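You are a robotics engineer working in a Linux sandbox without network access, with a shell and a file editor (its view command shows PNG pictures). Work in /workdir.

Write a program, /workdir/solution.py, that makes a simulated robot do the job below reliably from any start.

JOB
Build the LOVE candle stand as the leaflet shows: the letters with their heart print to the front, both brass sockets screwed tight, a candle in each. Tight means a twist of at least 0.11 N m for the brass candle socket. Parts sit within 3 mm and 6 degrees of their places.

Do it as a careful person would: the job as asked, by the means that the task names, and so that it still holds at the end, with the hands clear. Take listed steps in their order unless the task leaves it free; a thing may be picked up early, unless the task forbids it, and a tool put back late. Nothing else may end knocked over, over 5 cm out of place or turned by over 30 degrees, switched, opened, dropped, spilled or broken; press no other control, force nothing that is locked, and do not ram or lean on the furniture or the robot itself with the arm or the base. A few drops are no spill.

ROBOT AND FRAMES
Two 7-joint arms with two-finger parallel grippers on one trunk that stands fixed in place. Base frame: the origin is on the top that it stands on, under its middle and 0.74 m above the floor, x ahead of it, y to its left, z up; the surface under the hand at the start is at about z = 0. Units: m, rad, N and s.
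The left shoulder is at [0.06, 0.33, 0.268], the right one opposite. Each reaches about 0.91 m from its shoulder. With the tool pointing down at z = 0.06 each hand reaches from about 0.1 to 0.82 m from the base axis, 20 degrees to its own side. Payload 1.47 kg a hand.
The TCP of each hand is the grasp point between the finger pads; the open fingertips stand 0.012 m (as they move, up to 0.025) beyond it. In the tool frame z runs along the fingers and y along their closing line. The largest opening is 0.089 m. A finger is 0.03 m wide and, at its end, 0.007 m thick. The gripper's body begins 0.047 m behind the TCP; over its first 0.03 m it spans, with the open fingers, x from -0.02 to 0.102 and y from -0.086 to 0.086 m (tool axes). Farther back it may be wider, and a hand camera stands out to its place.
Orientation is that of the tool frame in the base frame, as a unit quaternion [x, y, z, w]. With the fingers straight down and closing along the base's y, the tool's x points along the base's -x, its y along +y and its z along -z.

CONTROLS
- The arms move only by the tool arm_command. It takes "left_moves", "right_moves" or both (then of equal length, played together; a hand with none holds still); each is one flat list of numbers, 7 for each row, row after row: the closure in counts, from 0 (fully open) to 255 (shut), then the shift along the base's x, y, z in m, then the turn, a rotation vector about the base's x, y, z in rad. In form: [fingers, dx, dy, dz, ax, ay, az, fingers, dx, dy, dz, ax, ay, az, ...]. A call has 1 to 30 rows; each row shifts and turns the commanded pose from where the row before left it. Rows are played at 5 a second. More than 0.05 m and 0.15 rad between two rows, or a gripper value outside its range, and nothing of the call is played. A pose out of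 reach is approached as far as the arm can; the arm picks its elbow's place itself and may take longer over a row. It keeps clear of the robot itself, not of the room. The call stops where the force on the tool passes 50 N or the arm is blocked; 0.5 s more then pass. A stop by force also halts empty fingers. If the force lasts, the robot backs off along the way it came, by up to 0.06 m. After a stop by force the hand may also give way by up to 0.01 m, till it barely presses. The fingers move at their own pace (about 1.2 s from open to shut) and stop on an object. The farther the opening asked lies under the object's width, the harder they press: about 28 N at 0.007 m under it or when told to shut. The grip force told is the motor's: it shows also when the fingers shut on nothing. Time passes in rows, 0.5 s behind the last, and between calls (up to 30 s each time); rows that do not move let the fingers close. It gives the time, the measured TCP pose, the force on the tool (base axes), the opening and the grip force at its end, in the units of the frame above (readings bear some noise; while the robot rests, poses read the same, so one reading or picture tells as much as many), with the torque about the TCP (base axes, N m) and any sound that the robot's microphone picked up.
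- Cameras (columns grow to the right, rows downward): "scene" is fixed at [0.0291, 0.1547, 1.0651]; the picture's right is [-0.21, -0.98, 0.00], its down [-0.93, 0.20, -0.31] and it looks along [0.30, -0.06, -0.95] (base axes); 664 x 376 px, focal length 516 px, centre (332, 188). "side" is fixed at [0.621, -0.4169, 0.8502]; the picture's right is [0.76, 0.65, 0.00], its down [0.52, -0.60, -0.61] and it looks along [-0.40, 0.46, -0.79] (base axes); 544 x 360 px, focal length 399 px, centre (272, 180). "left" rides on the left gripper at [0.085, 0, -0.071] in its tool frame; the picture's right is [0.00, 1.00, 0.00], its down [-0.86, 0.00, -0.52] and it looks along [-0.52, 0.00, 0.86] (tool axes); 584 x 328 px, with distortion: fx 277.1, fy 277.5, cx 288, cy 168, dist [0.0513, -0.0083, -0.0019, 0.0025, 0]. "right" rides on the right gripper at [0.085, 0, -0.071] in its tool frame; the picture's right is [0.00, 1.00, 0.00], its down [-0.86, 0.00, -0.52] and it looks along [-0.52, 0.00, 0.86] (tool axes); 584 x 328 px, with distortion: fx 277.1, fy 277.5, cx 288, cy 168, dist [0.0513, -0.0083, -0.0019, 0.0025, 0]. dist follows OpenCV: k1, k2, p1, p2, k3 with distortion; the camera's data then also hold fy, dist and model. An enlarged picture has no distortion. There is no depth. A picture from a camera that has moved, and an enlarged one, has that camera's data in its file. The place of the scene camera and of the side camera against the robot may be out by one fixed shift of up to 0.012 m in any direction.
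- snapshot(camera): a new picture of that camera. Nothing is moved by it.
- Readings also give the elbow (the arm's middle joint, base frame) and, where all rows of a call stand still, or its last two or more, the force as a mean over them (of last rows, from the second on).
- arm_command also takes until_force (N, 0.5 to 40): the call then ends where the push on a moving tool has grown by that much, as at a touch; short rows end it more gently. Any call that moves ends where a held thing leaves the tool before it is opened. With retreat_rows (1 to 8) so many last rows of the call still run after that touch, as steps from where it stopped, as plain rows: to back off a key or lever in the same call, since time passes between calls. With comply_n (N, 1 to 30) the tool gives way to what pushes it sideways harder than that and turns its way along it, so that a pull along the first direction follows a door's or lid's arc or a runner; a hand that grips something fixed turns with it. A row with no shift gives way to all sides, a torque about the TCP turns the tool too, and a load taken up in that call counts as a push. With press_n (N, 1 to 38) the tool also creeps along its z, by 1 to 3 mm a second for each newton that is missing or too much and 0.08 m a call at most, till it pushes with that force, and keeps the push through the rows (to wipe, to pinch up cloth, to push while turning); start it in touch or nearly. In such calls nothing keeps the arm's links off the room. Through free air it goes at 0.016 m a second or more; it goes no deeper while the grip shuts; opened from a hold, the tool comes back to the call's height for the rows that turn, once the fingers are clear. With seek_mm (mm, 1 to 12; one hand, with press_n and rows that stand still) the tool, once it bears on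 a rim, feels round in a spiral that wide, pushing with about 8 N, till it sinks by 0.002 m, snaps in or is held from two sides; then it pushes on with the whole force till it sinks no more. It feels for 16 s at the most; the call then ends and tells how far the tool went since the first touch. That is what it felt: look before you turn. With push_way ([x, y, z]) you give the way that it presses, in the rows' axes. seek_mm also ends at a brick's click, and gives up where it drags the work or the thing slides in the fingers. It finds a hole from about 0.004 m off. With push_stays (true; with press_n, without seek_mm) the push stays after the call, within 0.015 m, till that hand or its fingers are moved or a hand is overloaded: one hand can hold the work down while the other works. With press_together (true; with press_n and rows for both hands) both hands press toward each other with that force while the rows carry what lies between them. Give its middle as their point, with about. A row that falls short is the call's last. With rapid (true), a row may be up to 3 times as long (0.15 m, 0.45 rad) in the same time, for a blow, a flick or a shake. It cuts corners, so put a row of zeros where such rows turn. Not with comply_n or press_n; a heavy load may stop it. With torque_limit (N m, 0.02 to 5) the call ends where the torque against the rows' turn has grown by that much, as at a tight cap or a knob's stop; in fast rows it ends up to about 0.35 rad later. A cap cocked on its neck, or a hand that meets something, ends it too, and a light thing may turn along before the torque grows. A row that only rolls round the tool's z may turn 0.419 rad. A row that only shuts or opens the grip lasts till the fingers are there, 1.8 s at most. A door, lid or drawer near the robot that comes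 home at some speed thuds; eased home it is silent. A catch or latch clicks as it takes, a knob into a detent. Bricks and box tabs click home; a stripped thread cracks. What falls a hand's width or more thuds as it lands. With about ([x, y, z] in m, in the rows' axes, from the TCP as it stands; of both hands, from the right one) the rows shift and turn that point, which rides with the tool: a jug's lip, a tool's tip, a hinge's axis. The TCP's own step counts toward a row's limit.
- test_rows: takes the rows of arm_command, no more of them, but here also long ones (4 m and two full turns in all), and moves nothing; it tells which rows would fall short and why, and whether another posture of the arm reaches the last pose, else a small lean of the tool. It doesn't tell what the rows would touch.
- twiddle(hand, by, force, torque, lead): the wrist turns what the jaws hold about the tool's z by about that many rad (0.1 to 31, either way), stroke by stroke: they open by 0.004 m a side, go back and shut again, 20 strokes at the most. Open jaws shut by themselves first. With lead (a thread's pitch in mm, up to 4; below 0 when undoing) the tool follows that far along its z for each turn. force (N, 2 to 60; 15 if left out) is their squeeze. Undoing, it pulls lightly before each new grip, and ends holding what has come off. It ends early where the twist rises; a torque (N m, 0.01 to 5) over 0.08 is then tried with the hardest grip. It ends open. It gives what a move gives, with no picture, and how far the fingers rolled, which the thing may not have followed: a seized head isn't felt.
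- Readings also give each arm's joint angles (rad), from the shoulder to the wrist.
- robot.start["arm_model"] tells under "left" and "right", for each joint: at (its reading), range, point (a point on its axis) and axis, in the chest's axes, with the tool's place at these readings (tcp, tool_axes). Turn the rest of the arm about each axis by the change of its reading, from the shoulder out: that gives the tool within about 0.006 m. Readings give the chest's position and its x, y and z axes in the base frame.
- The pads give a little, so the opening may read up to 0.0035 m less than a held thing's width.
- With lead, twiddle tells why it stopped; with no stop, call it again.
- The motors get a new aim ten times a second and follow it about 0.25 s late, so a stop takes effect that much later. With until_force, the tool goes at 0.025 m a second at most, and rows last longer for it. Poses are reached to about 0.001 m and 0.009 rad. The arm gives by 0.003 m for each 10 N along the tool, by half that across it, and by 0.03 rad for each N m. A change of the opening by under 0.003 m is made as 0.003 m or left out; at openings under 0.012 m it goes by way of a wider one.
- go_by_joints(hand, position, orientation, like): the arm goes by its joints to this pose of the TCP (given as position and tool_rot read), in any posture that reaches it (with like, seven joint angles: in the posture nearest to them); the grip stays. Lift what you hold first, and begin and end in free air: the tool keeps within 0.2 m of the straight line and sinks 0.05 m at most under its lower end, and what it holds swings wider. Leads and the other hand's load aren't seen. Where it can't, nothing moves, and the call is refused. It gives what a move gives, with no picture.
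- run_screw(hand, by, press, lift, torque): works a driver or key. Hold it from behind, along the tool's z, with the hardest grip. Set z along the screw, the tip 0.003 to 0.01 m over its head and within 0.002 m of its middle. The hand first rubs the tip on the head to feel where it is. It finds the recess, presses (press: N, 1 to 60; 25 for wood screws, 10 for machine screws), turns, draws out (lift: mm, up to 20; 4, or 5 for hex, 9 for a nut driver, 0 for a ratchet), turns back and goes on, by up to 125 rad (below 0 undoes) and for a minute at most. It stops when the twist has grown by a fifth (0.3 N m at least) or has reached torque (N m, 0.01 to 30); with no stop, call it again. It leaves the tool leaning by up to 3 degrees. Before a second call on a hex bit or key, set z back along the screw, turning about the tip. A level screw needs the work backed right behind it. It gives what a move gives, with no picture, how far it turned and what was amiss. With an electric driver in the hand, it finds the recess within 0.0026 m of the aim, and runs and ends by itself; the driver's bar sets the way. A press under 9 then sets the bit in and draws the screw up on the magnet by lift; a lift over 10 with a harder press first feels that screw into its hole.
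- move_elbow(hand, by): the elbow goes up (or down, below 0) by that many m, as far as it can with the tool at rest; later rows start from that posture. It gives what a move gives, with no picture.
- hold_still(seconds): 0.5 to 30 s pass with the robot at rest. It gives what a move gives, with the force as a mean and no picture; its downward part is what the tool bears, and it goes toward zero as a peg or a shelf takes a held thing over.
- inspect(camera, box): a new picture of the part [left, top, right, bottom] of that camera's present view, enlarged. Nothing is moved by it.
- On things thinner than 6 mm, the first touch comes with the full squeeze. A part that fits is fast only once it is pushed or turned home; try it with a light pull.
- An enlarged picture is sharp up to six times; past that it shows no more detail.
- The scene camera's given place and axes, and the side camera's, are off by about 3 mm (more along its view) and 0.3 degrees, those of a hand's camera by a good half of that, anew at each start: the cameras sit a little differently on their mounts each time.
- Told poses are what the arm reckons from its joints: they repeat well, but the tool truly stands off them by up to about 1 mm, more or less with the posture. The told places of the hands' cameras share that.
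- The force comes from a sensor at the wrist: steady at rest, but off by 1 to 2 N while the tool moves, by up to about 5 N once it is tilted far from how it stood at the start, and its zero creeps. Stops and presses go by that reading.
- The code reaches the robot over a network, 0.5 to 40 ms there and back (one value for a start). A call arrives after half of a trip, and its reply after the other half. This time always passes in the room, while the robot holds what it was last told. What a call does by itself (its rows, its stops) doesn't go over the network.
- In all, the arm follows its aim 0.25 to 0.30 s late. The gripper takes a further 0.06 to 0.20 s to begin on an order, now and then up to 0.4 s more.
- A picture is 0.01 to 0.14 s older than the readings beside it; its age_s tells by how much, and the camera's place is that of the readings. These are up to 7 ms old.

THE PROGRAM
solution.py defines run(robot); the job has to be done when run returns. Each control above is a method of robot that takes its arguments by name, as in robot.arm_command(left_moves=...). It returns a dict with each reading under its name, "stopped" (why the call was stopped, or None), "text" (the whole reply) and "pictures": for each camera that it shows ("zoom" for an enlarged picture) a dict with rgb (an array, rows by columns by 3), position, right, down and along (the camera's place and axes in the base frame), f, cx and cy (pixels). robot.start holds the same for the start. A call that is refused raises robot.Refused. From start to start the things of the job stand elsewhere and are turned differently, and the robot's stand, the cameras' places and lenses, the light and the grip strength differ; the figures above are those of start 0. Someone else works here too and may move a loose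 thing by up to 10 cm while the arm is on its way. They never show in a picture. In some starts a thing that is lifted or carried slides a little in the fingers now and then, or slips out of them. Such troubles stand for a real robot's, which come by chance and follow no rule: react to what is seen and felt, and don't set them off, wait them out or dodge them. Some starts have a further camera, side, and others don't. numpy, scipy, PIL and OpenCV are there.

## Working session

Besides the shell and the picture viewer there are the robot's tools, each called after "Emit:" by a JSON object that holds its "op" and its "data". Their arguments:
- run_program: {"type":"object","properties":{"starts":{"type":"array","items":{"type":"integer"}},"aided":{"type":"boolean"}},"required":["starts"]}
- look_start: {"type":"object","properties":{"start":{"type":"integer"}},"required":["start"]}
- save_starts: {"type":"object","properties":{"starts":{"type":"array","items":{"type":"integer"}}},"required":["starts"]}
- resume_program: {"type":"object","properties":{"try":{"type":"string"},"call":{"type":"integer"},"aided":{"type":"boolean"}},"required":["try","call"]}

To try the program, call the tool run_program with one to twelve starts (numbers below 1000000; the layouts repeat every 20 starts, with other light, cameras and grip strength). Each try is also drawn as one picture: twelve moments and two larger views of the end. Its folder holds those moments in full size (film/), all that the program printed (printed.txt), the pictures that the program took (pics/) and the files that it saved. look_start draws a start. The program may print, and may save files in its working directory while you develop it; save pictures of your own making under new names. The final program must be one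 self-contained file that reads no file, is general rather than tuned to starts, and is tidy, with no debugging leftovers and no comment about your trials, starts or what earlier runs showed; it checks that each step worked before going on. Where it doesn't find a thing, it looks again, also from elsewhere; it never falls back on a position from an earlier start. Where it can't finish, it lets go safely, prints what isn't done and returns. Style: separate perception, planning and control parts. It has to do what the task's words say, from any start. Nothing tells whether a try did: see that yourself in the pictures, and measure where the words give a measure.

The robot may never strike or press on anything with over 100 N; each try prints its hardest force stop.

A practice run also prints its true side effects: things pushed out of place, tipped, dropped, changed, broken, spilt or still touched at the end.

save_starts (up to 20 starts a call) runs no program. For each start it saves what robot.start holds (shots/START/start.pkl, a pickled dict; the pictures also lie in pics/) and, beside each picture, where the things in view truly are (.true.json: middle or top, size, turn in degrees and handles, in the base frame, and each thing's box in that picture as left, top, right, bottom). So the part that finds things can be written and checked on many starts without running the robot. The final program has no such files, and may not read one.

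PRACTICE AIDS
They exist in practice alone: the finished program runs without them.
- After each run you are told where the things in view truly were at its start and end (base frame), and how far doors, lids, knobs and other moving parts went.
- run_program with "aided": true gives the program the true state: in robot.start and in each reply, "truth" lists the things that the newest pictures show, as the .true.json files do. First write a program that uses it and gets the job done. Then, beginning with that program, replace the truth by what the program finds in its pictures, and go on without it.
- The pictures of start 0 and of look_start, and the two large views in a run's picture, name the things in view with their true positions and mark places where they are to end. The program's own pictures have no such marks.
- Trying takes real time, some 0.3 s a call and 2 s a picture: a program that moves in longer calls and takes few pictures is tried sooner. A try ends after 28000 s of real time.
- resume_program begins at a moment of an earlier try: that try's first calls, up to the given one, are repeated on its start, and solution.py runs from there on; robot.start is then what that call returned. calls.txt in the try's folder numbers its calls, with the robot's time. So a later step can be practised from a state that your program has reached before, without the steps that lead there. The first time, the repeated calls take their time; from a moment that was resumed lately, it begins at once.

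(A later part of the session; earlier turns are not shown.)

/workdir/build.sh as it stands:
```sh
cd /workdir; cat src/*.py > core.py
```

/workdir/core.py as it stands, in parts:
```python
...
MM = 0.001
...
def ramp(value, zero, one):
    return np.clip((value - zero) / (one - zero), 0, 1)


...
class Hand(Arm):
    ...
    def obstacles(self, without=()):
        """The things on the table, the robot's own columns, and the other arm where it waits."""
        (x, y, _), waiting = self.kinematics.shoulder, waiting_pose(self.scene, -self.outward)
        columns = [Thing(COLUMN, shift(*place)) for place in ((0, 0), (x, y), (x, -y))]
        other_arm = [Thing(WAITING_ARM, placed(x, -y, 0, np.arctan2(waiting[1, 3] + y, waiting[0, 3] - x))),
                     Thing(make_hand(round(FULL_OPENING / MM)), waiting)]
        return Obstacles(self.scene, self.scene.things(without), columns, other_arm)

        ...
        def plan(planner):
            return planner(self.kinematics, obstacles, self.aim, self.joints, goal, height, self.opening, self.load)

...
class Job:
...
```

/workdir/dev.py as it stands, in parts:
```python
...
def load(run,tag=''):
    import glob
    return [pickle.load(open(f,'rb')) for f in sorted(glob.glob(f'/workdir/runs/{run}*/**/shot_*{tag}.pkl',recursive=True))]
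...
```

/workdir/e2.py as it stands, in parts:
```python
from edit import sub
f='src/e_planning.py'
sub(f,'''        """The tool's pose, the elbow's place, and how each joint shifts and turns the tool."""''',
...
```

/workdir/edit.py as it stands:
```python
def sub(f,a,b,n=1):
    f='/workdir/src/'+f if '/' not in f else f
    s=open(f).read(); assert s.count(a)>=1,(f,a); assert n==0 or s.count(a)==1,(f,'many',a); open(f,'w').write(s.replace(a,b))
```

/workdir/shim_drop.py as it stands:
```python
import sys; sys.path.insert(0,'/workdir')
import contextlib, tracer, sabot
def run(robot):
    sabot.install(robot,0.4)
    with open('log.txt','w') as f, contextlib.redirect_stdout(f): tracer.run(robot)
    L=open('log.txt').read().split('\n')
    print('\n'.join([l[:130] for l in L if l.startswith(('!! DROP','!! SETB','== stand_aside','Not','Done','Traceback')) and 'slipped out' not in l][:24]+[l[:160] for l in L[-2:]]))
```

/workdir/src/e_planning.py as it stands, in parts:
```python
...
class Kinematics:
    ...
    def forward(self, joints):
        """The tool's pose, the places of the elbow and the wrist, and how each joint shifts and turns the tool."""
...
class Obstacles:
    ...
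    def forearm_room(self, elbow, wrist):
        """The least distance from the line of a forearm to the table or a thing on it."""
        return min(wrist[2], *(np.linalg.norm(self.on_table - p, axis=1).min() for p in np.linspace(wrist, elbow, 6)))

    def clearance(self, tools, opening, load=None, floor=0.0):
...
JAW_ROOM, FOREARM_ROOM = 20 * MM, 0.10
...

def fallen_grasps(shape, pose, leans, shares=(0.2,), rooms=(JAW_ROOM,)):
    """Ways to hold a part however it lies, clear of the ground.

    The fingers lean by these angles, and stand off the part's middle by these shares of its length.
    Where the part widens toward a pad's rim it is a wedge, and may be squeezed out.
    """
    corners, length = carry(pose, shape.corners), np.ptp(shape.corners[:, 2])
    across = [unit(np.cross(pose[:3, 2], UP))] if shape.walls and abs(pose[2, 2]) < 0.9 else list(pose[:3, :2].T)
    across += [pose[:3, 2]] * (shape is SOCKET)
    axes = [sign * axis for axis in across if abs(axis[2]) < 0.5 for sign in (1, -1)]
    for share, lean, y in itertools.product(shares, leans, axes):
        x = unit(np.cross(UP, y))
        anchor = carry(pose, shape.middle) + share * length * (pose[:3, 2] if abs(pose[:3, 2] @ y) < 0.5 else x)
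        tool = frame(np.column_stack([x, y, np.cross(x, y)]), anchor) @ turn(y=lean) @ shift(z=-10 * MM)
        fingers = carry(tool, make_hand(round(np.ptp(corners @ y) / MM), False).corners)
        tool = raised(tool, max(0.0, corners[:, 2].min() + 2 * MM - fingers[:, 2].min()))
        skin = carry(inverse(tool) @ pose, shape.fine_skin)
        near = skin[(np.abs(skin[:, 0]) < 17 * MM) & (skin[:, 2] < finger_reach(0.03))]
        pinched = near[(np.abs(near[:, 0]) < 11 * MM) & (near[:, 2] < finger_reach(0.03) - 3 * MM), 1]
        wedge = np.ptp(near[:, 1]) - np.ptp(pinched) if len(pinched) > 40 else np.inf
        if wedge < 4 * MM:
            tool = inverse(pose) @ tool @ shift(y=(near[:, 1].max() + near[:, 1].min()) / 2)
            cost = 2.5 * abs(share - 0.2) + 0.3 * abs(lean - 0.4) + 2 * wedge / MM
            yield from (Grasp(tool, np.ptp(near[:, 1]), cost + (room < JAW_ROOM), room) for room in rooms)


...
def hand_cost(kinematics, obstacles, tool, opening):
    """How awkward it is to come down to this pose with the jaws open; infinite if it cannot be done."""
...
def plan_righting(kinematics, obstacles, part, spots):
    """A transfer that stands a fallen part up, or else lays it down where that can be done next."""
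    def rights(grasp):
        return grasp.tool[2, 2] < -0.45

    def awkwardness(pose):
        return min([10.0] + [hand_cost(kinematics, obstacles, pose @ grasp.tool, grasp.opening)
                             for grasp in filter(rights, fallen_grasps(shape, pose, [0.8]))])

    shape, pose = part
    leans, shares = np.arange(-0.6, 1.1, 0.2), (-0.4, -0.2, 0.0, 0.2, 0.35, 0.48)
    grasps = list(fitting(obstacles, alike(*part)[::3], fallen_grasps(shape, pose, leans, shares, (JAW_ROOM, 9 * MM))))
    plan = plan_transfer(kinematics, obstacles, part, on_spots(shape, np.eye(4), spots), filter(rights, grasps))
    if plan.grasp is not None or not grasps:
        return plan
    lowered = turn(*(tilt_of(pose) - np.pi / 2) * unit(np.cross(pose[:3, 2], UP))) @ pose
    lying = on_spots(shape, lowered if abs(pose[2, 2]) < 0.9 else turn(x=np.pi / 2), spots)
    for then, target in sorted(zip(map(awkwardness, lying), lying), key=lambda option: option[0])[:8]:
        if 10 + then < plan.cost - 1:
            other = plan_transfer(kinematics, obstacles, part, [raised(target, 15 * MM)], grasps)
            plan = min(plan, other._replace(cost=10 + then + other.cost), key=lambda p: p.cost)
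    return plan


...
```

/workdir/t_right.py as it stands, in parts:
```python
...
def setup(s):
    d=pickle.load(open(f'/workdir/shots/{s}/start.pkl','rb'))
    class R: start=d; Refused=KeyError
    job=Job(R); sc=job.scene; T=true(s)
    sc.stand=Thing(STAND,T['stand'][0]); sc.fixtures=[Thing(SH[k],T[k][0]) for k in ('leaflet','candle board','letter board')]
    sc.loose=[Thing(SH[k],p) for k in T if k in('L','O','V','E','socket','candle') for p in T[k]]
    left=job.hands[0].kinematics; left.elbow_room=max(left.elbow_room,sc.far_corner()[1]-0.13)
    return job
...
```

```bash
cd /workdir; f=runs/038_start218/log.txt; grep -v "steady_twist\|fit#.*\(socket\|stand\| L \| O \)\|search#.*\(board\|leaflet\|stand\|candle\| E \)\|posture off\|go_by" $f | cut -c1-190 | head -75
```

```text
 withdraw t632 l tool(344.6 331.2 199.8 h90) w88.8 ey0.32 j4 2.68  
 withdraw t632 r tool(420.5 -385.4 300.0 h180) w28.3 ey-0.34 j4 2.22  
!! swing none 1.0 [0.34 0.33 0.2 ] [-0.06 -0.64  0.05  2.68  0.03  1.09 -1.61] -> [0.42 0.41 0.3 ] [ 0.04 -0.38 -0.23  2.2  -0.09  1.31 -0.15]
!! swing none 1.0 [0.42 0.41 0.3 ] [-0.45 -0.38  0.18  2.2   0.07  1.31 -0.3 ] -> [0.45 0.1  0.3 ] [ 0.92 -0.1  -0.37  1.93 -0.04  1.3   1.06]
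!! swing none 1.0 [0.45 0.1  0.3 ] [-0.27 -0.13  0.76  1.93  0.09  1.3   0.96] -> [0.42 0.41 0.3 ] [ 0.04 -0.38 -0.23  2.2  -0.09  1.31 -0.15]
   fit#13 V s0.07 (291.0 -15.1 27.4 y-95.2 t0.5) d [0.  0.  0.4] [-0.1 -0.5 -0.3]
== review_seats t670 
== examine t676 
   search#15 V 3s s0.38(239.8 361.6 15.0 y-90.1 t0.0) s0.38(239.8 361.6 15.0 y89.9 t0.0) s0.38(239.8 361.5 15.0 y-90.1 t0.0)
   search#17 V 3s s0.23(250.2 378.6 26.0 y4.6 t0.0) s0.17(237.2 361.5 26.0 y89.5 t0.0) s0.17(241.5 362.3 15.0 y89.1 t0.0)
   search#18 V 1s s0.24(240.4 361.9 15.0 y89.0 t0.0) s0.14(228.3 365.8 15.0 y33.2 t0.0) s0.12(225.2 360.0 15.0 y-31.8 t0.0)
== examine t697 
   search#19 V 8s s0.97(294.6 41.9 83.9 y-94.2 t160.8) s0.92(294.9 40.3 15.5 y85.1 t1.2) s0.90(296.0 52.5 83.4 y-96.6 t171.3)
   search#20 V 14s s1.00(296.6 53.4 7.2 y85.1 t8.0) s0.80(296.5 53.9 11.7 y85.2 t6.5) s0.75(296.7 61.3 18.1 y-94.8 t14.7)
== examine t717 
   search#21 V 7s s0.81(297.8 49.0 14.0 y-91.5 t6.8) s0.58(293.4 28.0 21.0 y100.1 t9.9) s0.52(292.4 28.5 23.7 y95.8 t9.8)
   search#22 V 9s s0.62(293.6 59.4 41.1 y-112.1 t130.0) s0.61(293.5 28.5 79.9 y-90.2 t167.5) s0.58(292.6 29.3 13.9 y90.5 t10.3)
== examine t754 
   search#23 V 10s s0.58(284.1 115.5 -14.8 y68.7 t54.6) s0.55(295.6 54.2 26.9 y9.2 t91.5) s0.50(298.1 35.5 27.6 y82.5 t127.2)
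   search#24 V 15s s0.70(286.8 59.2 8.7 y-34.4 t77.4) s0.58(286.0 62.5 11.0 y140.1 t73.8) s0.57(288.0 -2.6 17.1 y-9.0 t89.0)
== examine t786 
   search#25 V 0s s0.20(244.6 106.2 35.7 y68.4 t113.7)
   search#26 V 0s
== examine t815 
   search#27 V 0s
   search#28 V 0s
== examine t831 
   search#29 V 0s
   search#30 V 0s
== examine t842 
== examine t848 
   search#31 V 3s s0.45(317.1 104.6 129.7 y-130.5 t167.9) s0.44(483.5 223.4 11.4 y32.4 t34.5) s0.41(346.8 95.9 95.5 y-97.1 t143.4)
   fit#32 V s0.43 (316.5 105.4 130.6 y-132.4 t168.1) d [-0.1  0.4  0.9] [-0.9 -1.1 -1.6]
   search#33 V 0s
== examine t868 
   search#34 V 0s
   search#35 V 0s
== examine t882 
   search#36 V 0s
   search#37 V 0s
== examine t898 
== examine t899 
   search#38 V 10s s0.66(203.7 400.3 3.9 y14.7 t84.5) s0.47(237.5 343.7 25.3 y-173.3 t108.7) s0.45(249.3 354.9 47.1 y-178.8 t137.1)
   fit#39 V s0.39 (249.5 354.8 47.5 y-178.5 t137.6) d [ 0.2 -0.6  0.2] [-0.6 -0.2  0.7]
   search#40 V 14s s0.49(198.0 396.5 -0.8 y19.7 t80.3) s0.45(234.6 351.3 16.6 y11.5 t119.7) s0.44(238.8 347.6 24.8 y-165.5 t128.5)
== examine t923 
== examine t938 
== examine t938 
   search#41 V 13s s0.85(409.8 327.4 5.9 y-90.2 t90.2) s0.85(409.8 327.4 5.9 y89.8 t90.2) s0.85(409.8 327.4 5.9 y-90.2 t90.2)
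   fit#42 V s0.82 (409.7 327.5 5.7 y-90.3 t90.0) d [-0.1 -0.  -0.1] [-0.6 -0.2 -0.1]
== examine t948 
== sweep t948 V
== survey t948 
 feel_down t998 l tool(445.2 327.5 27.6 h180) w50.7 ey0.32 j4 1.96  False
 take_fallen t1000 l tool(445.9 327.6 28.2 h180) w40.0 ey0.32 j4 1.96 load(409.7 327.5 5.7 y-90.3 t90.0) 
 lift t1001 l tool(445.4 327.6 53.0 h180) w40.0 ey0.32 j4 1.96 load(409.2 327.5 30.5 y-90.3 t90.0) 
 feel_down t1018 l tool(399.6 113.3 59.0 h90) w40.0 ey0.23 j4 2.55 load(399.3 90.8 22.8 y-180.0 t0.3) False
 feel_down t1021 l tool(399.5 113.3 45.6 h90) w38.9 ey0.21 j4 2.54 load(399.2 90.9 9.4 y180.0 t0.3) True
 let_go t1024 l tool(399.6 113.6 122.2 h90) w55.2 ey0.33 j4 2.60  
 set_down t1024 l tool(399.6 113.6 122.2 h90) w55.2 ey0.33 j4 2.60  
 withdraw t1026 l tool(399.9 113.8 200.2 h90) w55.2 ey0.42 j4 2.62  
   search#43 V 13s s0.90(402.0 84.7 5.4 y6.0 t89.7) s0.89(402.0 84.7 5.4 y6.0 t89.7) s0.89(402.0 84.7 5.4 y-174.0 t89.7)
   fit#44 V s0.89 (401.9 84.8 5.6 y5.9 t89.8) d [-0.1  0.1  0.2] [ 0.1  0.3 -0. ]
== examine t1034 
== sweep t1034 V
== stand_aside t1034 
 feel_down t1069 r tool(410.1 9.2 28.0 h-84) w72.0 ey-0.23 j4 2.30  False
 take_fallen t1071 r tool(409.6 8.7 28.4 h-84) w52.1 ey-0.24 j4 2.31 load(401.9 84.8 5.6 y5.9 t89.8) 
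 lift t1073 r tool(410.2 9.0 53.9 h-84) w52.1 ey-0.25 j4 2.33 load(402.5 85.1 31.1 y5.9 t89.8) 
 feel_down t1081 r tool(379.6 -126.9 98.0 h-90) w52.1 ey-0.18 j4 1.94 load(379.6 -149.2 21.4 y-0.1 t0.2) False
 feel_down t1083 r tool(379.6 -126.6 87.9 h-90) w52.1 ey-0.18 j4 1.94 load(379.6 -148.9 11.3 y-0.1 t0.2) True
 let_go t1086 r tool(379.5 -126.3 123.8 h-90) w68.9 ey-0.19 j4 1.93  
 set_down t1086 r tool(379.5 -126.3 123.8 h-90) w68.9 ey-0.19 j4 1.93  
 withdraw t1088 r tool(379.6 -126.9 199.4 h-90) w68.9 ey-0.22 j4 1.88  
   search#45 V 13s s0.90(378.8 -148.9 11.4 y179.8 t0.3) s0.90(378.8 -148.9 11.4 y179.8 t0.2) s0.90(378.8 -148.9 11.4 y-0.2 t0.2)
```

```bash
cd /workdir; cat > e3.py <<'E'
from edit import sub
f='src/e_planning.py'
sub(f,"+ 2 * wedge / MM","+ 12 * ramp(wedge, 0.5 * MM, 2 * MM)")
sub(f,'''        return min([10.0] + [hand_cost(kinematics, obstacles, pose @ grasp.tool, grasp.opening)
                             for grasp in filter(rights, fallen_grasps(shape, pose, [0.8]))])
''','''        best = sorted(filter(rights, fallen_grasps(shape, pose, [0.7], shares)), key=lambda grasp: grasp.cost)[:2]
        return min([10.0] + [hand_cost(kinematics, obstacles, pose @ grasp.tool, grasp.opening) for grasp in best])
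''')
sub(f,"def fallen_grasps(shape, pose, leans, shares=(0.2,), rooms=(JAW_ROOM,)):","def fallen_grasps(shape, pose, leans, shares, rooms=(JAW_ROOM,)):")
sub(f,'''    if plan.grasp is not None or not grasps:
        return plan
''','''    if plan.cost < 10 or not grasps:
        return plan
''')
E
python e3.py; sh build.sh; cat > t_r2.py <<'E'
from t_right import *
np.set_printoptions(precision=2)
with Pool(2) as p:
    for o in p.imap(one,[int(a) for a in sys.argv[1:]]): print(o,flush=True)
E
timeout 560 python t_r2.py 1 6 7 16 23 39 41 42 43 44 45 46 47 48 49 50 | cut -c1-220
```

```text
1 lay9 V [ 0.23 -0.02  0.03] t90 | r c5.1 lean0.6 w52+20 t0 | fill l 0.3 27s
6 lay8 V [0.2  0.27 0.02] t90 | l c12.9 lean0.8 w52+20 t90 | l c2.0 lean0.6 w52+9 t0 | fill l 0.7 96s
7 lay18 E [ 0.27 -0.08  0.03] t90 | l c11.1 lean0.2 w48+20 t90 | l c0.6 lean0.6 w48+20 t0 | fill l 0.8 30s
16 lay10 V [0.25 0.37 0.03] t79 | l c13.0 lean0.4 w12+20 t90 | r c0.6 lean0.8 w12+20 t0 | fill r 0.8 75s
23 lay0 E [0.44 0.48 0.06] t180 | l c10.9 lean1.0 w48+20 t90 | l c0.6 lean0.6 w48+20 t0 | fill l 1.1 35s
39 lay19 V [0.36 0.27 0.03] t79 | l c0.3 lean0.6 w12+20 t0 | fill r 1.3 32s
41 lay13 candle [ 0.25 -0.32  0.03] t90 | r c10.8 lean0.4 w21+20 t90 | r c0.3 lean0.6 w21+20 t0 | fill r 0.2 107s
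42 lay1 candle [0.28 0.06 0.04] t90 | drag l -3.1 [-40.   0.] | r c1.1 lean0.6 w21+20 t0 | fill r 0.3 22s
43 lay10 E [0.22 0.46 0.02] t90 | l c0.7 lean0.6 w48+20 t0 | fill r 0.7 38s
44 lay13 socket [ 0.22 -0.09  0.01] t90 | r c5.0 lean0.6 w30+20 t0 | fill l 0.1 59s
45 lay18 V [0.27 0.3  0.06] t180 | drag l -3.5 [20.  0.] | drag l -3.5 [20.  0.] | l c26.8 lean0.6 w31+20 t90 | r c1.3 lean0.6 w52+20 t0 | fill r 0.4 122s
46 lay10 candle [ 0.38 -0.4   0.03] t90 | r c1.3 lean0.6 w21+20 t0 | fill r 0.3 40s
47 lay1 E [ 0.26 -0.11  0.01] t90 | l c10.4 lean0.0 w48+20 t90 | l c4.5 lean0.8 w40+20 t0 | fill l 0.6 74s
48 lay2 O [0.23 0.18 0.06] t180 | r c12.9 lean0.6 w52+20 t90 | r c0.6 lean0.6 w52+20 t0 | fill r 0.4 50s
49 lay0 L [0.28 0.14 0.03] t90 | r c0.3 lean1.0 w19+20 t0 | fill r 2.2 19s
50 lay15 candle [ 0.47 -0.34  0.03] t90 | r c0.2 lean0.6 w21+20 t0 | fill r 0.2 14s
```

```bash
cd /workdir; sh build.sh; cp shim_drop.py solution.py; awk 'length>120{print FILENAME": "FNR}' src/*.py; (timeout 3000 python t_fake.py 0 20 > tmp/f2.txt 2>&1 &); sleep 570; cat tmp/f2.txt | cut -c1-200
```

```text
0 rrllllrr elbow0  37s
1 rrlrllrr elbow0 noswing:r:socketL noswing:r:V noswing:r:V+look noswing:r:candleL noswingL:r:candleL 56s
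2 rrlrlrrr elbow11 noswing:r:candleL 40s
3 rrllllrr elbow0 noswing:r:socketE 52s
4 rrlrllrr elbow0  49s
5 rrllllrr elbow0  30s
6 rrllllrr elbow0  34s
7 rrllllrr elbow0  31s
8 rrlrllrr elbow0  49s
9 rrlllrrr elbow0  49s
10 rrllllrr elbow0  42s
11 rrllllrr elbow0  35s
12 rrllllrr elbow0  32s
13 rrlllrrr elbow0  44s
14 rrlllrrr elbow8  36s
15 rrllllrr elbow0  30s
16 rrllllrr elbow0  35s
17 rrllllrr elbow0  38s
18 rrllllrr elbow0 noswing:r:socketE 49s
19 rrllllrr elbow0  36s
```

Emit:
{"op": "run_program", "data": {"starts": [302,305,311,316,319,324], "aided": true}}

```text
start 302: the program ran to its end; ended at 1 s after 1 calls; force stops 0; side effects: none; picture: runs/039_start302/film.png
truly, at the start (base frame, m): letter stand middle [0.266, -0.029, 0.017], turned -52.0 degrees; block letter l middle [0.353, 0.221, 0.045], turned -83.0 degrees; block letter o middle [0.244, 0.206, 0.045], turned -83.0 degrees; block letter v middle [0.34, 0.32, 0.045], turned -83.0 degrees; block letter e middle [0.231, 0.306, 0.045], turned -83.0 degrees; battery taper candle middle [0.38, -0.313, 0.063], turned -84.0 degrees; battery taper candle middle [0.389, -0.403, 0.063], turned -84.0 degrees; brass candle socket middle [0.285, -0.323, 0.032], turned -84.0 degrees; brass candle socket middle [0.294, -0.413, 0.032], turned -84.0 degrees; candle board middle [0.335, -0.363, 0.008], turned -84.0 degrees; leaflet middle [0.574, -0.013, 0.133], turned -90.0 degrees; letter board middle [0.292, 0.264, 0.008], turned -83.0 degrees
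truly, at the end (base frame, m): letter stand middle [0.266, -0.029, 0.017], turned -52.0 degrees; block letter l middle [0.353, 0.221, 0.045], turned -83.0 degrees; block letter o middle [0.244, 0.206, 0.045], turned -83.0 degrees; block letter v middle [0.34, 0.32, 0.045], turned -83.0 degrees; block letter e middle [0.231, 0.306, 0.045], turned -83.0 degrees; battery taper candle middle [0.38, -0.313, 0.063], turned -84.0 degrees; battery taper candle middle [0.389, -0.403, 0.063], turned -84.0 degrees; brass candle socket middle [0.285, -0.323, 0.032], turned -84.0 degrees; brass candle socket middle [0.294, -0.413, 0.032], turned -84.0 degrees; candle board middle [0.335, -0.363, 0.008], turned -84.0 degrees; leaflet middle [0.574, -0.013, 0.133], turned -90.0 degrees; letter board middle [0.292, 0.264, 0.008], turned -83.0 degrees
Traceback (most recent call last):
Traceback (most recent call last):
max left elbow over room 0.000 t 0.8

start 305: the program ran to its end; ended at 1 s after 1 calls; force stops 0; side effects: none; picture: runs/039_start305/film.png
truly, at the start (base frame, m): letter stand middle [0.307, 0.039, 0.017], turned -73.0 degrees; block letter l middle [0.397, 0.298, 0.045], turned -108.0 degrees; block letter o middle [0.292, 0.332, 0.045], turned -108.0 degrees; block letter v middle [0.428, 0.393, 0.045], turned -108.0 degrees; block letter e middle [0.323, 0.427, 0.045], turned -108.0 degrees; battery taper candle middle [0.439, -0.231, 0.063], turned -97.0 degrees; battery taper candle middle [0.428, -0.321, 0.063], turned -97.0 degrees; brass candle socket middle [0.353, -0.208, 0.032], turned 136.0 degrees; brass candle socket middle [0.333, -0.309, 0.032], turned -97.0 degrees; candle board middle [0.384, -0.27, 0.008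], turned -97.0 degrees; letter board middle [0.36, 0.363, 0.008], turned -108.0 degrees; leaflet middle [0.625, 0.11, 0.133], turned -90.0 degrees
truly, at the end (base frame, m): letter stand middle [0.307, 0.039, 0.017], turned -73.0 degrees; block letter l middle [0.397, 0.298, 0.045], turned -108.0 degrees; block letter o middle [0.292, 0.332, 0.045], turned -108.0 degrees; block letter v middle [0.428, 0.393, 0.045], turned -108.0 degrees; block letter e middle [0.323, 0.427, 0.045], turned -108.0 degrees; battery taper candle middle [0.439, -0.231, 0.063], turned -97.0 degrees; battery taper candle middle [0.428, -0.321, 0.063], turned -97.0 degrees; brass candle socket middle [0.353, -0.208, 0.032], turned 136.0 degrees; brass candle socket middle [0.333, -0.309, 0.032], turned -97.0 degrees; candle board middle [0.384, -0.27, 0.008], turned -97.0 degrees; letter board middle [0.36, 0.363, 0.008], turned -108.0 degrees; leaflet middle [0.625, 0.11, 0.133], turned -90.0 degrees
Traceback (most recent call last):
Traceback (most recent call last):
max left elbow over room 0.000 t 0.8

start 311: the program ran to its end; ended at 1 s after 1 calls; force stops 0; side effects: none; picture: runs/039_start311/film.png
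truly, at the start (base frame, m): letter stand middle [0.315, -0.059, 0.017], turned -58.0 degrees; block letter l middle [0.4, 0.194, 0.045], turned -88.0 degrees; block letter o middle [0.291, 0.189, 0.045], turned -88.0 degrees; block letter v middle [0.396, 0.294, 0.045], turned -88.0 degrees; block letter e middle [0.286, 0.289, 0.045], turned -88.0 degrees; battery taper candle middle [0.42, -0.303, 0.063], turned -73.0 degrees; battery taper candle middle [0.446, -0.389, 0.063], turned -73.0 degrees; brass candle socket middle [0.329, -0.33, 0.032], turned -73.0 degrees; brass candle socket middle [0.355, -0.416, 0.032], turned -73.0 degrees; leaflet middle [0.6, -0.014, 0.133], turned -86.0 degrees; candle board middle [0.385, -0.36, 0.008], turned -73.0 degrees; letter board middle [0.343, 0.241, 0.008], turned -88.0 degrees
truly, at the end (base frame, m): letter stand middle [0.315, -0.059, 0.017], turned -58.0 degrees; block letter l middle [0.4, 0.194, 0.045], turned -88.0 degrees; block letter o middle [0.291, 0.189, 0.045], turned -88.0 degrees; block letter v middle [0.396, 0.294, 0.045], turned -88.0 degrees; block letter e middle [0.286, 0.289, 0.045], turned -88.0 degrees; battery taper candle middle [0.42, -0.303, 0.063], turned -73.0 degrees; battery taper candle middle [0.446, -0.389, 0.063], turned -73.0 degrees; brass candle socket middle [0.329, -0.33, 0.032], turned -73.0 degrees; brass candle socket middle [0.355, -0.416, 0.032], turned -73.0 degrees; leaflet middle [0.6, -0.014, 0.133], turned -86.0 degrees; candle board middle [0.385, -0.36, 0.008], turned -73.0 degrees; letter board middle [0.343, 0.241, 0.008], turned -88.0 degrees
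Traceback (most recent call last):
Traceback (most recent call last):
max left elbow over room 0.000 t 0.8

start 316: the program ran to its end; ended at 1 s after 1 calls; force stops 0; side effects: none; picture: runs/039_start316/film.png
truly, at the start (base frame, m): letter stand middle [0.377, -0.018, 0.017], turned 84.0 degrees; block letter l middle [0.396, 0.274, 0.045], turned -98.0 degrees; block letter o middle [0.287, 0.289, 0.045], turned -98.0 degrees; block letter v middle [0.41, 0.373, 0.045], turned -98.0 degrees; block letter e middle [0.301, 0.389, 0.045], turned -98.0 degrees; battery taper candle middle [0.402, -0.256, 0.063], turned -91.0 degrees; battery taper candle middle [0.401, -0.346, 0.063], turned -91.0 degrees; brass candle socket middle [0.307, -0.255, 0.032], turned -91.0 degrees; brass candle socket middle [0.322, -0.332, 0.032], turned -29.0 degrees; leaflet middle [0.602, 0.044, 0.133], turned -94.0 degrees; candle board middle [0.351, -0.301, 0.008], turned -91.0 degrees; letter board middle [0.349, 0.332, 0.008], turned -98.0 degrees
truly, at the end (base frame, m): letter stand middle [0.377, -0.018, 0.017], turned 84.0 degrees; block letter l middle [0.396, 0.274, 0.045], turned -98.0 degrees; block letter o middle [0.287, 0.289, 0.045], turned -98.0 degrees; block letter v middle [0.41, 0.373, 0.045], turned -98.0 degrees; block letter e middle [0.301, 0.389, 0.045], turned -98.0 degrees; battery taper candle middle [0.402, -0.256, 0.063], turned -91.0 degrees; battery taper candle middle [0.401, -0.346, 0.063], turned -91.0 degrees; brass candle socket middle [0.307, -0.255, 0.032], turned -91.0 degrees; brass candle socket middle [0.322, -0.332, 0.032], turned -29.0 degrees; leaflet middle [0.602, 0.044, 0.133], turned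 -94.0 degrees; candle board middle [0.351, -0.301, 0.008], turned -91.0 degrees; letter board middle [0.349, 0.332, 0.008], turned -98.0 degrees
Traceback (most recent call last):
Traceback (most recent call last):
max left elbow over room 0.000 t 0.8

start 319: the program ran to its end; ended at 1 s after 1 calls; force stops 0; side effects: none; picture: runs/039_start319/film.png
truly, at the start (base frame, m): letter stand middle [0.364, -0.048, 0.017], turned -111.0 degrees; block letter l middle [0.405, 0.243, 0.045], turned -89.0 degrees; block letter o middle [0.295, 0.241, 0.045], turned -89.0 degrees; block letter v middle [0.403, 0.343, 0.045], turned -89.0 degrees; block letter e middle [0.293, 0.341, 0.045], turned -89.0 degrees; battery taper candle middle [0.432, -0.319, 0.063], turned -92.0 degrees; battery taper candle middle [0.429, -0.409, 0.063], turned -92.0 degrees; brass candle socket middle [0.337, -0.315, 0.032], turned -92.0 degrees; brass candle socket middle [0.334, -0.405, 0.032], turned -92.0 degrees; candle board middle [0.381, -0.362, 0.008], turned -92.0 degrees; letter board middle [0.349, 0.292, 0.008], turned -89.0 degrees; leaflet middle [0.619, -0.098, 0.133], turned -92.0 degrees
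truly, at the end (base frame, m): letter stand middle [0.364, -0.048, 0.017], turned -111.0 degrees; block letter l middle [0.405, 0.243, 0.045], turned -89.0 degrees; block letter o middle [0.295, 0.241, 0.045], turned -89.0 degrees; block letter v middle [0.403, 0.343, 0.045], turned -89.0 degrees; block letter e middle [0.293, 0.341, 0.045], turned -89.0 degrees; battery taper candle middle [0.432, -0.319, 0.063], turned -92.0 degrees; battery taper candle middle [0.429, -0.409, 0.063], turned -92.0 degrees; brass candle socket middle [0.337, -0.315, 0.032], turned -92.0 degrees; brass candle socket middle [0.334, -0.405, 0.032], turned -92.0 degrees; candle board middle [0.381, -0.362, 0.008], turned -92.0 degrees; letter board middle [0.349, 0.292, 0.008], turned -89.0 degrees; leaflet middle [0.619, -0.098, 0.133], turned -92.0 degrees
Traceback (most recent call last):
Traceback (most recent call last):
max left elbow over room 0.000 t 0.8

start 324: the program ran to its end; ended at 1 s after 1 calls; force stops 0; side effects: none; picture: runs/039_start324/film.png
truly, at the start (base frame, m): letter stand middle [0.265, -0.001, 0.017], turned 106.0 degrees; block letter l middle [0.35, 0.28, 0.045], turned -100.0 degrees; block letter o middle [0.242, 0.298, 0.045], turned -100.0 degrees; block letter v middle [0.367, 0.379, 0.045], turned -100.0 degrees; block letter e middle [0.259, 0.397, 0.045], turned -100.0 degrees; battery taper candle middle [0.383, -0.247, 0.063], turned -81.0 degrees; battery taper candle middle [0.397, -0.336, 0.063], turned -81.0 degrees; brass candle socket middle [0.29, -0.262, 0.032], turned -81.0 degrees; brass candle socket middle [0.303, -0.351, 0.032], turned -81.0 degrees; candle board middle [0.341, -0.3,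 0.008], turned -81.0 degrees; leaflet middle [0.561, 0.04, 0.133], turned -84.0 degrees; letter board middle [0.305, 0.339, 0.008], turned -100.0 degrees
truly, at the end (base frame, m): letter stand middle [0.265, -0.001, 0.017], turned 106.0 degrees; block letter l middle [0.35, 0.28, 0.045], turned -100.0 degrees; block letter o middle [0.242, 0.298, 0.045], turned -100.0 degrees; block letter v middle [0.367, 0.379, 0.045], turned -100.0 degrees; block letter e middle [0.259, 0.397, 0.045], turned -100.0 degrees; battery taper candle middle [0.383, -0.247, 0.063], turned -81.0 degrees; battery taper candle middle [0.397, -0.336, 0.063], turned -81.0 degrees; brass candle socket middle [0.29, -0.262, 0.032], turned -81.0 degrees; brass candle socket middle [0.303, -0.351, 0.032], turned -81.0 degrees; candle board middle [0.341, -0.3, 0.008], turned -81.0 degrees; leaflet middle [0.561, 0.04, 0.133], turned -84.0 degrees; letter board middle [0.305, 0.339, 0.008], turned -100.0 degrees
Traceback (most recent call last):
Traceback (most recent call last):
max left elbow over room 0.000 t 0.8
```

```bash
cd /workdir; tail -30 runs/039_start302/log.txt; grep -n "forward" tracer.py
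```

```text
Traceback (most recent call last):
  File "/workdir/tracer.py", line 101, in run
    try: core.run(Spy(robot))
         ~~~~~~~~^^^^^^^^^^^^
  File "/workdir/core.py", line 2023, in run
    job.finish()
    ~~~~~~~~~~^^
  File "/workdir/core.py", line 2012, in finish
    step()
    ~~~~^^
  File "/workdir/core.py", line 1481, in wait_aside
    self.travel(goal)
    ~~~~~~~~~~~^^^^^^
  File "/workdir/core.py", line 1474, in travel
    self.cross(goal)
    ~~~~~~~~~~^^^^^^
  File "/workdir/core.py", line 1465, in cross
    obstacles, far = self.obstacles(), self.load is None and gap(self.aim, goal) > 0.05
                     ~~~~~~~~~~~~~~^^
  File "/workdir/core.py", line 1458, in obstacles
    return Obstacles(self.scene, self.scene.things(without), columns, other_arm)
  File "/workdir/core.py", line 1002, in __init__
    self.points, self.on_table = np.vstack(skins), np.vstack(skins[:len(things)])
                                                   ~~~~~~~~~^^^^^^^^^^^^^^^^^^^^^
ValueError: need at least one array to concatenate

max left elbow over room 0.000 t 0.8
84:                p=K.trace(self.joints,P)[-1]; d=np.linalg.norm(K.forward(p)[1][0]-K.forward(q)[1][0])
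85:                if d>0.05: log('!! elbow repicked',self.side,self.joints.round(2),'pred',p.round(2),'got',q.round(2),K.forward(p)[1][0].round(2),K.forward(q)[1][0].round(2))
```

```bash
cd /workdir; cat > e4.py <<'E'
from edit import sub
f='src/e_planning.py'
sub(f,'''        self.points, self.on_table = np.vstack(skins), np.vstack(skins[:len(things)])
''','''        self.points = np.vstack(skins)
        self.on_table = self.points[:sum(len(skin) for skin in skins[:len(things)])]
''')
sub(f,'''        return min(wrist[2], *(np.linalg.norm(self.on_table - p, axis=1).min() for p in np.linspace(wrist, elbow, 6)))
''','''        return np.linalg.norm(self.on_table[:, None] - np.linspace(wrist, elbow, 6), axis=2).min(initial=wrist[2])
''')
E
python e4.py; sh build.sh; cat > t_e.py <<'E'
from t_right import *
d=pickle.load(open('shots/2/start.pkl','rb'))
class R: start=d; Refused=KeyError
job=Job(R); h=job.hands[0]; ob=h.obstacles(); print(ob.on_table.shape, ob.forearm_room(*h.kinematics.forward(h.joints)[1]))
job=setup(2); h=job.hands[0]; ob=h.obstacles(); t=time.time(); print(ob.on_table.shape, ob.forearm_room(*h.kinematics.forward(h.joints)[1]),time.time()-t)
E
python t_e.py
```

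```text
(0, 3) 0.5392215748306375
(15066, 3) 0.4116807231200396 0.0029723644256591797
```

Emit:
{"op": "run_program", "data": {"starts": [302,305,311,316], "aided": true}}

```text
start 302: the program ran to its end; ended at 984 s after 635 calls; force stops 0; side effects: none; picture: runs/040_start302/film.png
truly, at the start (base frame, m): letter stand middle [0.266, -0.029, 0.017], turned -52.0 degrees; block letter l middle [0.353, 0.221, 0.045], turned -83.0 degrees; block letter o middle [0.244, 0.206, 0.045], turned -83.0 degrees; block letter v middle [0.34, 0.32, 0.045], turned -83.0 degrees; block letter e middle [0.231, 0.306, 0.045], turned -83.0 degrees; battery taper candle middle [0.38, -0.313, 0.063], turned -84.0 degrees; battery taper candle middle [0.389, -0.403, 0.063], turned -84.0 degrees; brass candle socket middle [0.285, -0.323, 0.032], turned -84.0 degrees; brass candle socket middle [0.294, -0.413, 0.032], turned -84.0 degrees; candle board middle [0.335, -0.363, 0.008], turned -84.0 degrees; leaflet middle [0.574, -0.013, 0.133], turned -90.0 degrees; letter board middle [0.292, 0.264, 0.008], turned -83.0 degrees
truly, at the end (base frame, m): letter stand middle [0.264, -0.029, 0.017], turned -52.0 degrees; block letter l middle [0.216, 0.044, 0.057], turned -52.0 degrees; block letter o middle [0.252, -0.002, 0.057], turned -51.0 degrees; block letter v middle [0.288, -0.047, 0.057], turned -52.0 degrees; block letter e middle [0.324, -0.093, 0.057], turned -52.0 degrees; battery taper candle middle [0.38, -0.313, 0.063], turned -84.0 degrees; battery taper candle middle [0.424, 0.033, 0.011], turned -55.0 degrees; brass candle socket middle [0.357, -0.147, 0.044], turned 77.0 degrees; brass candle socket middle [0.171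, 0.089, 0.044], turned -118.0 degrees; letter board middle [0.251, 0.239, 0.008], turned -98.0 degrees
!! DROP socket by the E 12/17 [ 0.34  -0.189  0.092]
!! DROP letter O 12/13 [ 0.252 -0.003  0.154]
!! DROP candle by the L 17/26 [ 0.246 -0.084  0.206]
== stand_aside t946 
!! SETBACK in withdraw the right hand did not get there: out of reach
!! SETBACK in withdraw the right hand did not get there: out of reach
!! SETBACK in withdraw the right hand did not get there: out of reach
!! SETBACK in withdraw the right hand did not get there: out of reach
!! SETBACK in withdraw the right hand did not get there: out of reach
Not done: candle by the L, candle by the E
max left elbow over room 0.000 t 984.3

start 305: the program ran to its end; ended at 1036 s after 661 calls; force stops 0; side effects: none; picture: runs/040_start305/film.png
truly, at the start (base frame, m): letter stand middle [0.307, 0.039, 0.017], turned -73.0 degrees; block letter l middle [0.397, 0.298, 0.045], turned -108.0 degrees; block letter o middle [0.292, 0.332, 0.045], turned -108.0 degrees; block letter v middle [0.428, 0.393, 0.045], turned -108.0 degrees; block letter e middle [0.323, 0.427, 0.045], turned -108.0 degrees; battery taper candle middle [0.439, -0.231, 0.063], turned -97.0 degrees; battery taper candle middle [0.428, -0.321, 0.063], turned -97.0 degrees; brass candle socket middle [0.353, -0.208, 0.032], turned 136.0 degrees; brass candle socket middle [0.333, -0.309, 0.032], turned -97.0 degrees; candle board middle [0.384, -0.27, 0.008], turned -97.0 degrees; letter board middle [0.36, 0.363, 0.008], turned -108.0 degrees; leaflet middle [0.625, 0.11, 0.133], turned -90.0 degrees
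truly, at the end (base frame, m): letter stand middle [0.305, 0.037, 0.017], turned -74.0 degrees; block letter l middle [0.289, 0.123, 0.057], turned -74.0 degrees; block letter o middle [0.305, 0.067, 0.057], turned -74.0 degrees; block letter v middle [0.321, 0.012, 0.057], turned -75.0 degrees; block letter e middle [0.336, -0.044, 0.057], turned -74.0 degrees; battery taper candle middle [0.264, 0.182, 0.099], turned -12.0 degrees; battery taper candle middle [0.346, -0.106, 0.099], turned -22.0 degrees; brass candle socket middle [0.265, 0.182, 0.044], turned -80.0 degrees; brass candle socket middle [0.346, -0.107, 0.044], turned 93.0 degrees; letter board middle [0.36, 0.363, 0.008], turned -108.0 degrees; candle board middle [0.384, -0.27, 0.008], turned -97.0 degrees; leaflet middle [0.625, 0.11, 0.133], turned -90.0 degrees
!! DROP socket by the L 8/18 [ 0.313 -0.04   0.091]
!! DROP letter O 6/15 [0.295 0.272 0.183]
== stand_aside t690 
== stand_aside t746 
!! SETBACK in take the candle is not where it was
Done.
max left elbow over room 0.000 t 1036.0

start 311: the program ran to its end; ended at 945 s after 498 calls; force stops 0; side effects: none; picture: runs/040_start311/film.png
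truly, at the start (base frame, m): letter stand middle [0.315, -0.059, 0.017], turned -58.0 degrees; block letter l middle [0.4, 0.194, 0.045], turned -88.0 degrees; block letter o middle [0.291, 0.189, 0.045], turned -88.0 degrees; block letter v middle [0.396, 0.294, 0.045], turned -88.0 degrees; block letter e middle [0.286, 0.289, 0.045], turned -88.0 degrees; battery taper candle middle [0.42, -0.303, 0.063], turned -73.0 degrees; battery taper candle middle [0.446, -0.389, 0.063], turned -73.0 degrees; brass candle socket middle [0.329, -0.33, 0.032], turned -73.0 degrees; brass candle socket middle [0.355, -0.416, 0.032], turned -73.0 degrees; leaflet middle [0.6, -0.014, 0.133], turned -86.0 degrees; candle board middle [0.385, -0.36, 0.008], turned -73.0 degrees; letter board middle [0.343, 0.241, 0.008], turned -88.0 degrees
truly, at the end (base frame, m): letter stand middle [0.315, -0.058, 0.017], turned -58.0 degrees; block letter l middle [0.4, 0.194, 0.045], turned -88.0 degrees; block letter o middle [0.291, 0.189, 0.045], turned -88.0 degrees; block letter v middle [0.396, 0.294, 0.045], turned -88.0 degrees; block letter e middle [0.286, 0.289, 0.045], turned -88.0 degrees; battery taper candle middle [0.42, -0.303, 0.063], turned -74.0 degrees; battery taper candle middle [0.446, -0.389, 0.063], turned -73.0 degrees; brass candle socket middle [0.236, 0.07, 0.044], turned -50.0 degrees; brass candle socket middle [0.43, -0.332, 0.03], turned -64.0 degrees; candle board middle [0.385, -0.36, 0.008], turned -73.0 degrees; letter board middle [0.343, 0.241, 0.008], turned -88.0 degrees
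!! SETBACK in take the socket is not where it was
!! DROP socket by the L 17/18 [0.236 0.069 0.091]
!! DROP socket by the E 7/35 [ 0.394 -0.345  0.181]
!! SETBACK in take_fallen the hand met something beside the socket
!! SETBACK in take_fallen the hand met something beside the socket
!! SETBACK in take_fallen the hand met something beside the socket
!! SETBACK in take_fallen the hand met something beside the socket
Not done: socket by the E, letter L, letter O, letter V, letter E, candle by the L, candle by the E
max left elbow over room 0.027 t 945.0

start 316: the program ran to its end; ended at 1135 s after 694 calls; force stops 0; side effects: none; picture: runs/040_start316/film.png
truly, at the start (base frame, m): letter stand middle [0.377, -0.018, 0.017], turned 84.0 degrees; block letter l middle [0.396, 0.274, 0.045], turned -98.0 degrees; block letter o middle [0.287, 0.289, 0.045], turned -98.0 degrees; block letter v middle [0.41, 0.373, 0.045], turned -98.0 degrees; block letter e middle [0.301, 0.389, 0.045], turned -98.0 degrees; battery taper candle middle [0.402, -0.256, 0.063], turned -91.0 degrees; battery taper candle middle [0.401, -0.346, 0.063], turned -91.0 degrees; brass candle socket middle [0.307, -0.255, 0.032], turned -91.0 degrees; brass candle socket middle [0.322, -0.332, 0.032], turned -29.0 degrees; leaflet middle [0.602, 0.044, 0.133], turned -94.0 degrees; candle board middle [0.351, -0.301, 0.008], turned -91.0 degrees; letter board middle [0.349, 0.332, 0.008], turned -98.0 degrees
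truly, at the end (base frame, m): letter stand middle [0.377, -0.023, 0.017], turned 84.0 degrees; block letter l middle [0.359, -0.108, 0.057], turned 84.0 degrees; block letter o middle [0.366, -0.05, 0.057], turned 84.0 degrees; block letter v middle [0.372, 0.007, 0.057], turned 84.0 degrees; block letter e middle [0.378, 0.065, 0.057], turned 84.0 degrees; battery taper candle middle [0.393, 0.127, 0.099], turned -46.0 degrees; battery taper candle middle [0.36, -0.171, 0.099], turned 2.0 degrees; brass candle socket middle [0.36, -0.172, 0.044], turned 39.0 degrees; brass candle socket middle [0.393, 0.127, 0.044], turned -2.0 degrees; letter board middle [0.349, 0.332, 0.008], turned -98.0 degrees; candle board middle [0.351, -0.301, 0.008], turned -91.0 degrees; leaflet middle [0.602, 0.044, 0.133], turned -94.0 degrees
!! SETBACK in take the socket is not where it was
!! DROP letter V 11/28 [0.397 0.244 0.144]
!! SETBACK in take_fallen the hand met something beside the V
== stand_aside t886 
== stand_aside t944 
Done.
max left elbow over room 0.000 t 1134.9
```

```bash
cd /workdir; f=runs/040_start302/log.txt; awk '/DROP candle/{p=1} p' $f | grep -v "steady_twist\|fit#.*\(socket\|stand\| [LOVE] \)\|search#.*\(board\|leaflet\|stand\| E \)\|posture off" | cut -c1-230 | head -70; grep "letter board" $f | cut -c1-90
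```

```text
!! DROP candle by the L 17/26 [ 0.246 -0.084  0.206]
    | heard: thud
!! SETBACK in carry_to the candle has slipped out of the fingers
Setback: the candle has slipped out of the fingers.
 withdraw t780 l tool(420.1 369.2 299.6 h180) w28.3 ey0.34 j4 2.22  
 withdraw t780 r tool(246.1 -84.0 230.6 h-107) w0.0 ey-0.38 j4 2.54  
 go_by_joints t787 r tool(420.1 -431.3 300.4 h180) w88.9 ey-0.29 j4 2.19  True
 go_by_joints t789 l tool(449.8 99.4 299.9 h-151) w88.9 ey0.32 j4 1.93  True
 go_by_joints t791 l tool(419.6 369.7 299.8 h180) w88.9 ey0.33 j4 2.22  True
 go_by_joints t794 r tool(450.3 -99.6 300.8 h151) w88.9 ey-0.32 j4 1.93  True
 go_by_joints t796 r tool(419.6 -430.4 300.1 h-180) w88.9 ey-0.29 j4 2.19  True
 go_by_joints t809 r tool(330.4 -10.1 240.0 h-165) w88.9 ey-0.33 j4 2.20  True
 go_by_joints t810 r tool(297.2 33.2 240.8 h-119) w88.9 ey-0.32 j4 2.14  True
   fit#170 candle s0.04 (169.7 87.5 39.0 y-51.9 t0.1) d [ 0.1 -0.1 -0. ] [ 0.1  0.1 -0. ]
== review_seats t810 
 go_by_joints t814 r tool(379.7 -416.2 234.6 h133) w88.9 ey-0.34 j4 2.47  True
 go_by_joints t817 r tool(392.0 -324.9 234.4 h-147) w88.9 ey-0.34 j4 2.47  True
   search#171 candle 2s s0.78(378.0 -313.6 3.0 y3.3 t0.0) s0.54(377.9 -313.7 15.0 y3.2 t0.0) s0.28(389.6 -280.7 3.0 y17.0 t0.0)
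 go_by_joints t820 r tool(402.4 -372.6 234.5 h173) w88.9 ey-0.34 j4 2.44  True
   search#172 candle 3s s0.35(382.8 -316.3 15.0 y-7.3 t0.0) s0.27(381.9 -322.9 15.0 y26.3 t0.0) s0.16(364.7 -335.7 15.0 y22.4 t0.0)
 go_by_joints t826 r tool(339.2 -293.5 234.9 h-95) w88.9 ey-0.35 j4 2.61  True
   search#173 candle 7s s0.27(381.8 -322.8 15.0 y26.3 t0.0) s0.18(340.1 -283.9 3.0 y-44.3 t0.0) s0.17(403.5 -278.4 15.0 y-7.5 t0.0)
 go_by_joints t834 r tool(321.2 -432.9 234.7 h81) w88.9 ey-0.22 j4 2.61  True
   search#174 candle 5s s0.24(381.9 -322.9 15.0 y9.7 t0.0) s0.22(381.6 -322.2 15.0 y28.5 t0.0) s0.21(378.4 -313.5 15.0 y23.9 t0.0)
== examine t834 
 go_by_joints t842 r tool(314.3 -67.4 220.6 h-167) w88.9 ey-0.35 j4 2.40  True
 go_by_joints t846 r tool(242.2 -14.2 219.8 h-87) w88.9 ey-0.35 j4 2.41  True
   search#175 candle 3s s0.78(263.2 -79.2 24.1 y-141.9 t90.0) s0.48(281.8 -52.0 22.2 y-0.8 t21.0) s0.48(248.2 6.6 3.7 y-13.3 t9.6)
   fit#176 candle s0.31 (234.2 11.7 20.8 y-9.9 t38.1) d [ 0.4 -0.4 -1. ] [ 0.7  0.9 -0.3]
 go_by_joints t852 r tool(288.6 -27.9 207.6 h-127) w88.9 ey-0.34 j4 2.39  True
   search#177 candle 4s s0.45(232.5 8.8 23.6 y14.6 t22.0) s0.42(291.6 -52.9 0.9 y-22.7 t14.2) s0.41(242.0 -2.9 18.9 y-9.2 t18.8)
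== examine t852 
 go_by_joints t860 r tool(359.9 -53.3 220.4 h-171) w88.9 ey-0.34 j4 2.27  True
 go_by_joints t864 r tool(291.1 7.3 220.0 h-91) w88.9 ey-0.34 j4 2.27  True
   search#178 candle 3s s0.63(287.8 -42.4 47.1 y-10.8 t139.7) s0.50(275.1 -53.5 15.4 y38.5 t24.9) s0.47(284.8 -45.1 33.2 y-5.4 t25.6)
   fit#179 candle s0.55 (287.5 -42.5 46.9 y-10.5 t139.8) d [ 0.2  0.1 -0.3] [ 0.2 -0.3  0.3]
 go_by_joints t870 r tool(336.5 -10.2 207.2 h-131) w88.9 ey-0.32 j4 2.25  True
   search#180 candle 7s s0.46(338.0 -144.8 -4.1 y3.6 t46.0) s0.44(232.2 -88.8 12.5 y-50.8 t90.7) s0.41(242.2 -106.6 67.9 y-66.0 t137.7)
   fit#181 candle s0.37 (230.9 -89.3 11.2 y-50.4 t89.9) d [-1.2 -0.7 -0.4] [-0.5  0.6  0.2]
== examine t870 
 go_by_joints t877 r tool(221.6 -28.8 219.9 h-151) w88.9 ey-0.35 j4 2.47  True
 go_by_joints t880 r tool(184.9 2.7 207.1 h-110) w88.9 ey-0.35 j4 2.45  True
   search#182 candle 3s s0.65(251.9 -62.7 29.1 y-141.4 t90.8) s0.63(119.6 -181.7 12.1 y128.5 t91.2) s0.58(253.1 -17.7 -1.0 y-1.5 t17.4)
   fit#183 candle s0.67 (119.4 -181.7 12.2 y128.4 t91.2) d [-0.2 -0.1  0. ] [-0.   0.  -0.2]
== examine t880 
== sweep t880 candle
== survey t880 
 go_by_joints t900 r tool(420.8 -429.2 300.1 h-180) w88.9 ey-0.29 j4 2.19  True
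 go_by_joints t904 l tool(188.0 -125.9 220.0 h39) w40.8 ey0.29 j4 2.21  True
 feel_down t909 l tool(189.0 -125.8 30.9 h39) w40.8 ey0.21 j4 2.29  False
 take_fallen t910 l tool(188.9 -125.7 30.8 h39) w20.8 ey0.21 j4 2.29 load(119.4 -181.7 12.2 y128.4 t91.2) 
 lift t912 l tool(188.8 -126.0 55.5 h39) w20.8 ey0.22 j4 2.30 load(119.3 -182.0 36.7 y128.4 t91.1) 
 feel_down t931 l tool(329.7 114.9 108.3 h-118) w20.8 ey0.32 j4 2.52 load(320.8 96.5 19.4 y0.0 t0.3) True
    | heard: thud
 let_go t935 l tool(330.0 115.1 178.8 h-118) w36.9 ey0.32 j4 2.50  
 set_down t935 l tool(330.0 115.1 178.8 h-118) w36.9 ey0.32 j4 2.50  
 withdraw t936 l tool(329.3 115.0 200.3 h-118) w36.9 ey0.32 j4 2.49  
 go_by_joints t941 l tool(330.2 25.9 220.1 h98) w88.4 ey0.34 j4 2.28  True
 go_by_joints t945 l tool(391.5 94.7 220.5 h178) w88.4 ey0.33 j4 2.27  True
   search#184 candle 3s s0.53(184.1 82.2 43.6 y9.8 t36.1) s0.48(235.3 152.7 29.3 y-142.2 t114.0) s0.39(417.7 24.8 -46.2 y-14.0 t17.2)
   fit#185 candle s0.51 (235.3 152.7 29.3 y-142.2 t113.6) d [-0.1  0.1  0.4] [0.3 0.2 0. ]
== examine t946 
== sweep t946 candle
== stand_aside t946 
 go_by_joints t960 l tool(420.7 369.0 299.5 h-180) w88.4 ey0.33 j4 2.23  True
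 go_by_joints t966 r tool(205.3 186.7 220.4 h-120) w0.0 ey-0.27 j4 2.11  True
 feel_down t969 r tool(205.3 186.5 54.2 h-120) w0.0 ey-0.18 j4 2.24  False
 feel_down t972 r tool(205.9 186.8 41.8 h-120) w0.0 ey-0.18 j4 2.24  False
 drag t978 r tool(145.0 186.5 60.4 h-120) w0.0 ey-0.19 j4 2.28  
    | right hand out of reach, approached as far as the arm can: row 6 (row 6: the arm would meet the other arm; short by 0.02 m and 0.0 rad)
   search#1 letter board 4s s0.74(292.5 266.2 15.0 y7.2 t0.0) s0.74(292.5 266.2 15.0 y97.2
   search#40 letter board 2s s0.86(292.0 263.3 15.0 y97.2 t0.0) s0.85(292.0 263.3 15.0 y7.
   search#114 letter board 1s s0.90(292.2 263.5 15.0 y97.1 t0.0) s0.89(292.2 263.5 15.0 y9
   search#156 letter board 2s s0.88(291.1 263.3 15.0 y7.4 t0.0) s0.88(291.1 263.3 15.0 y97
```

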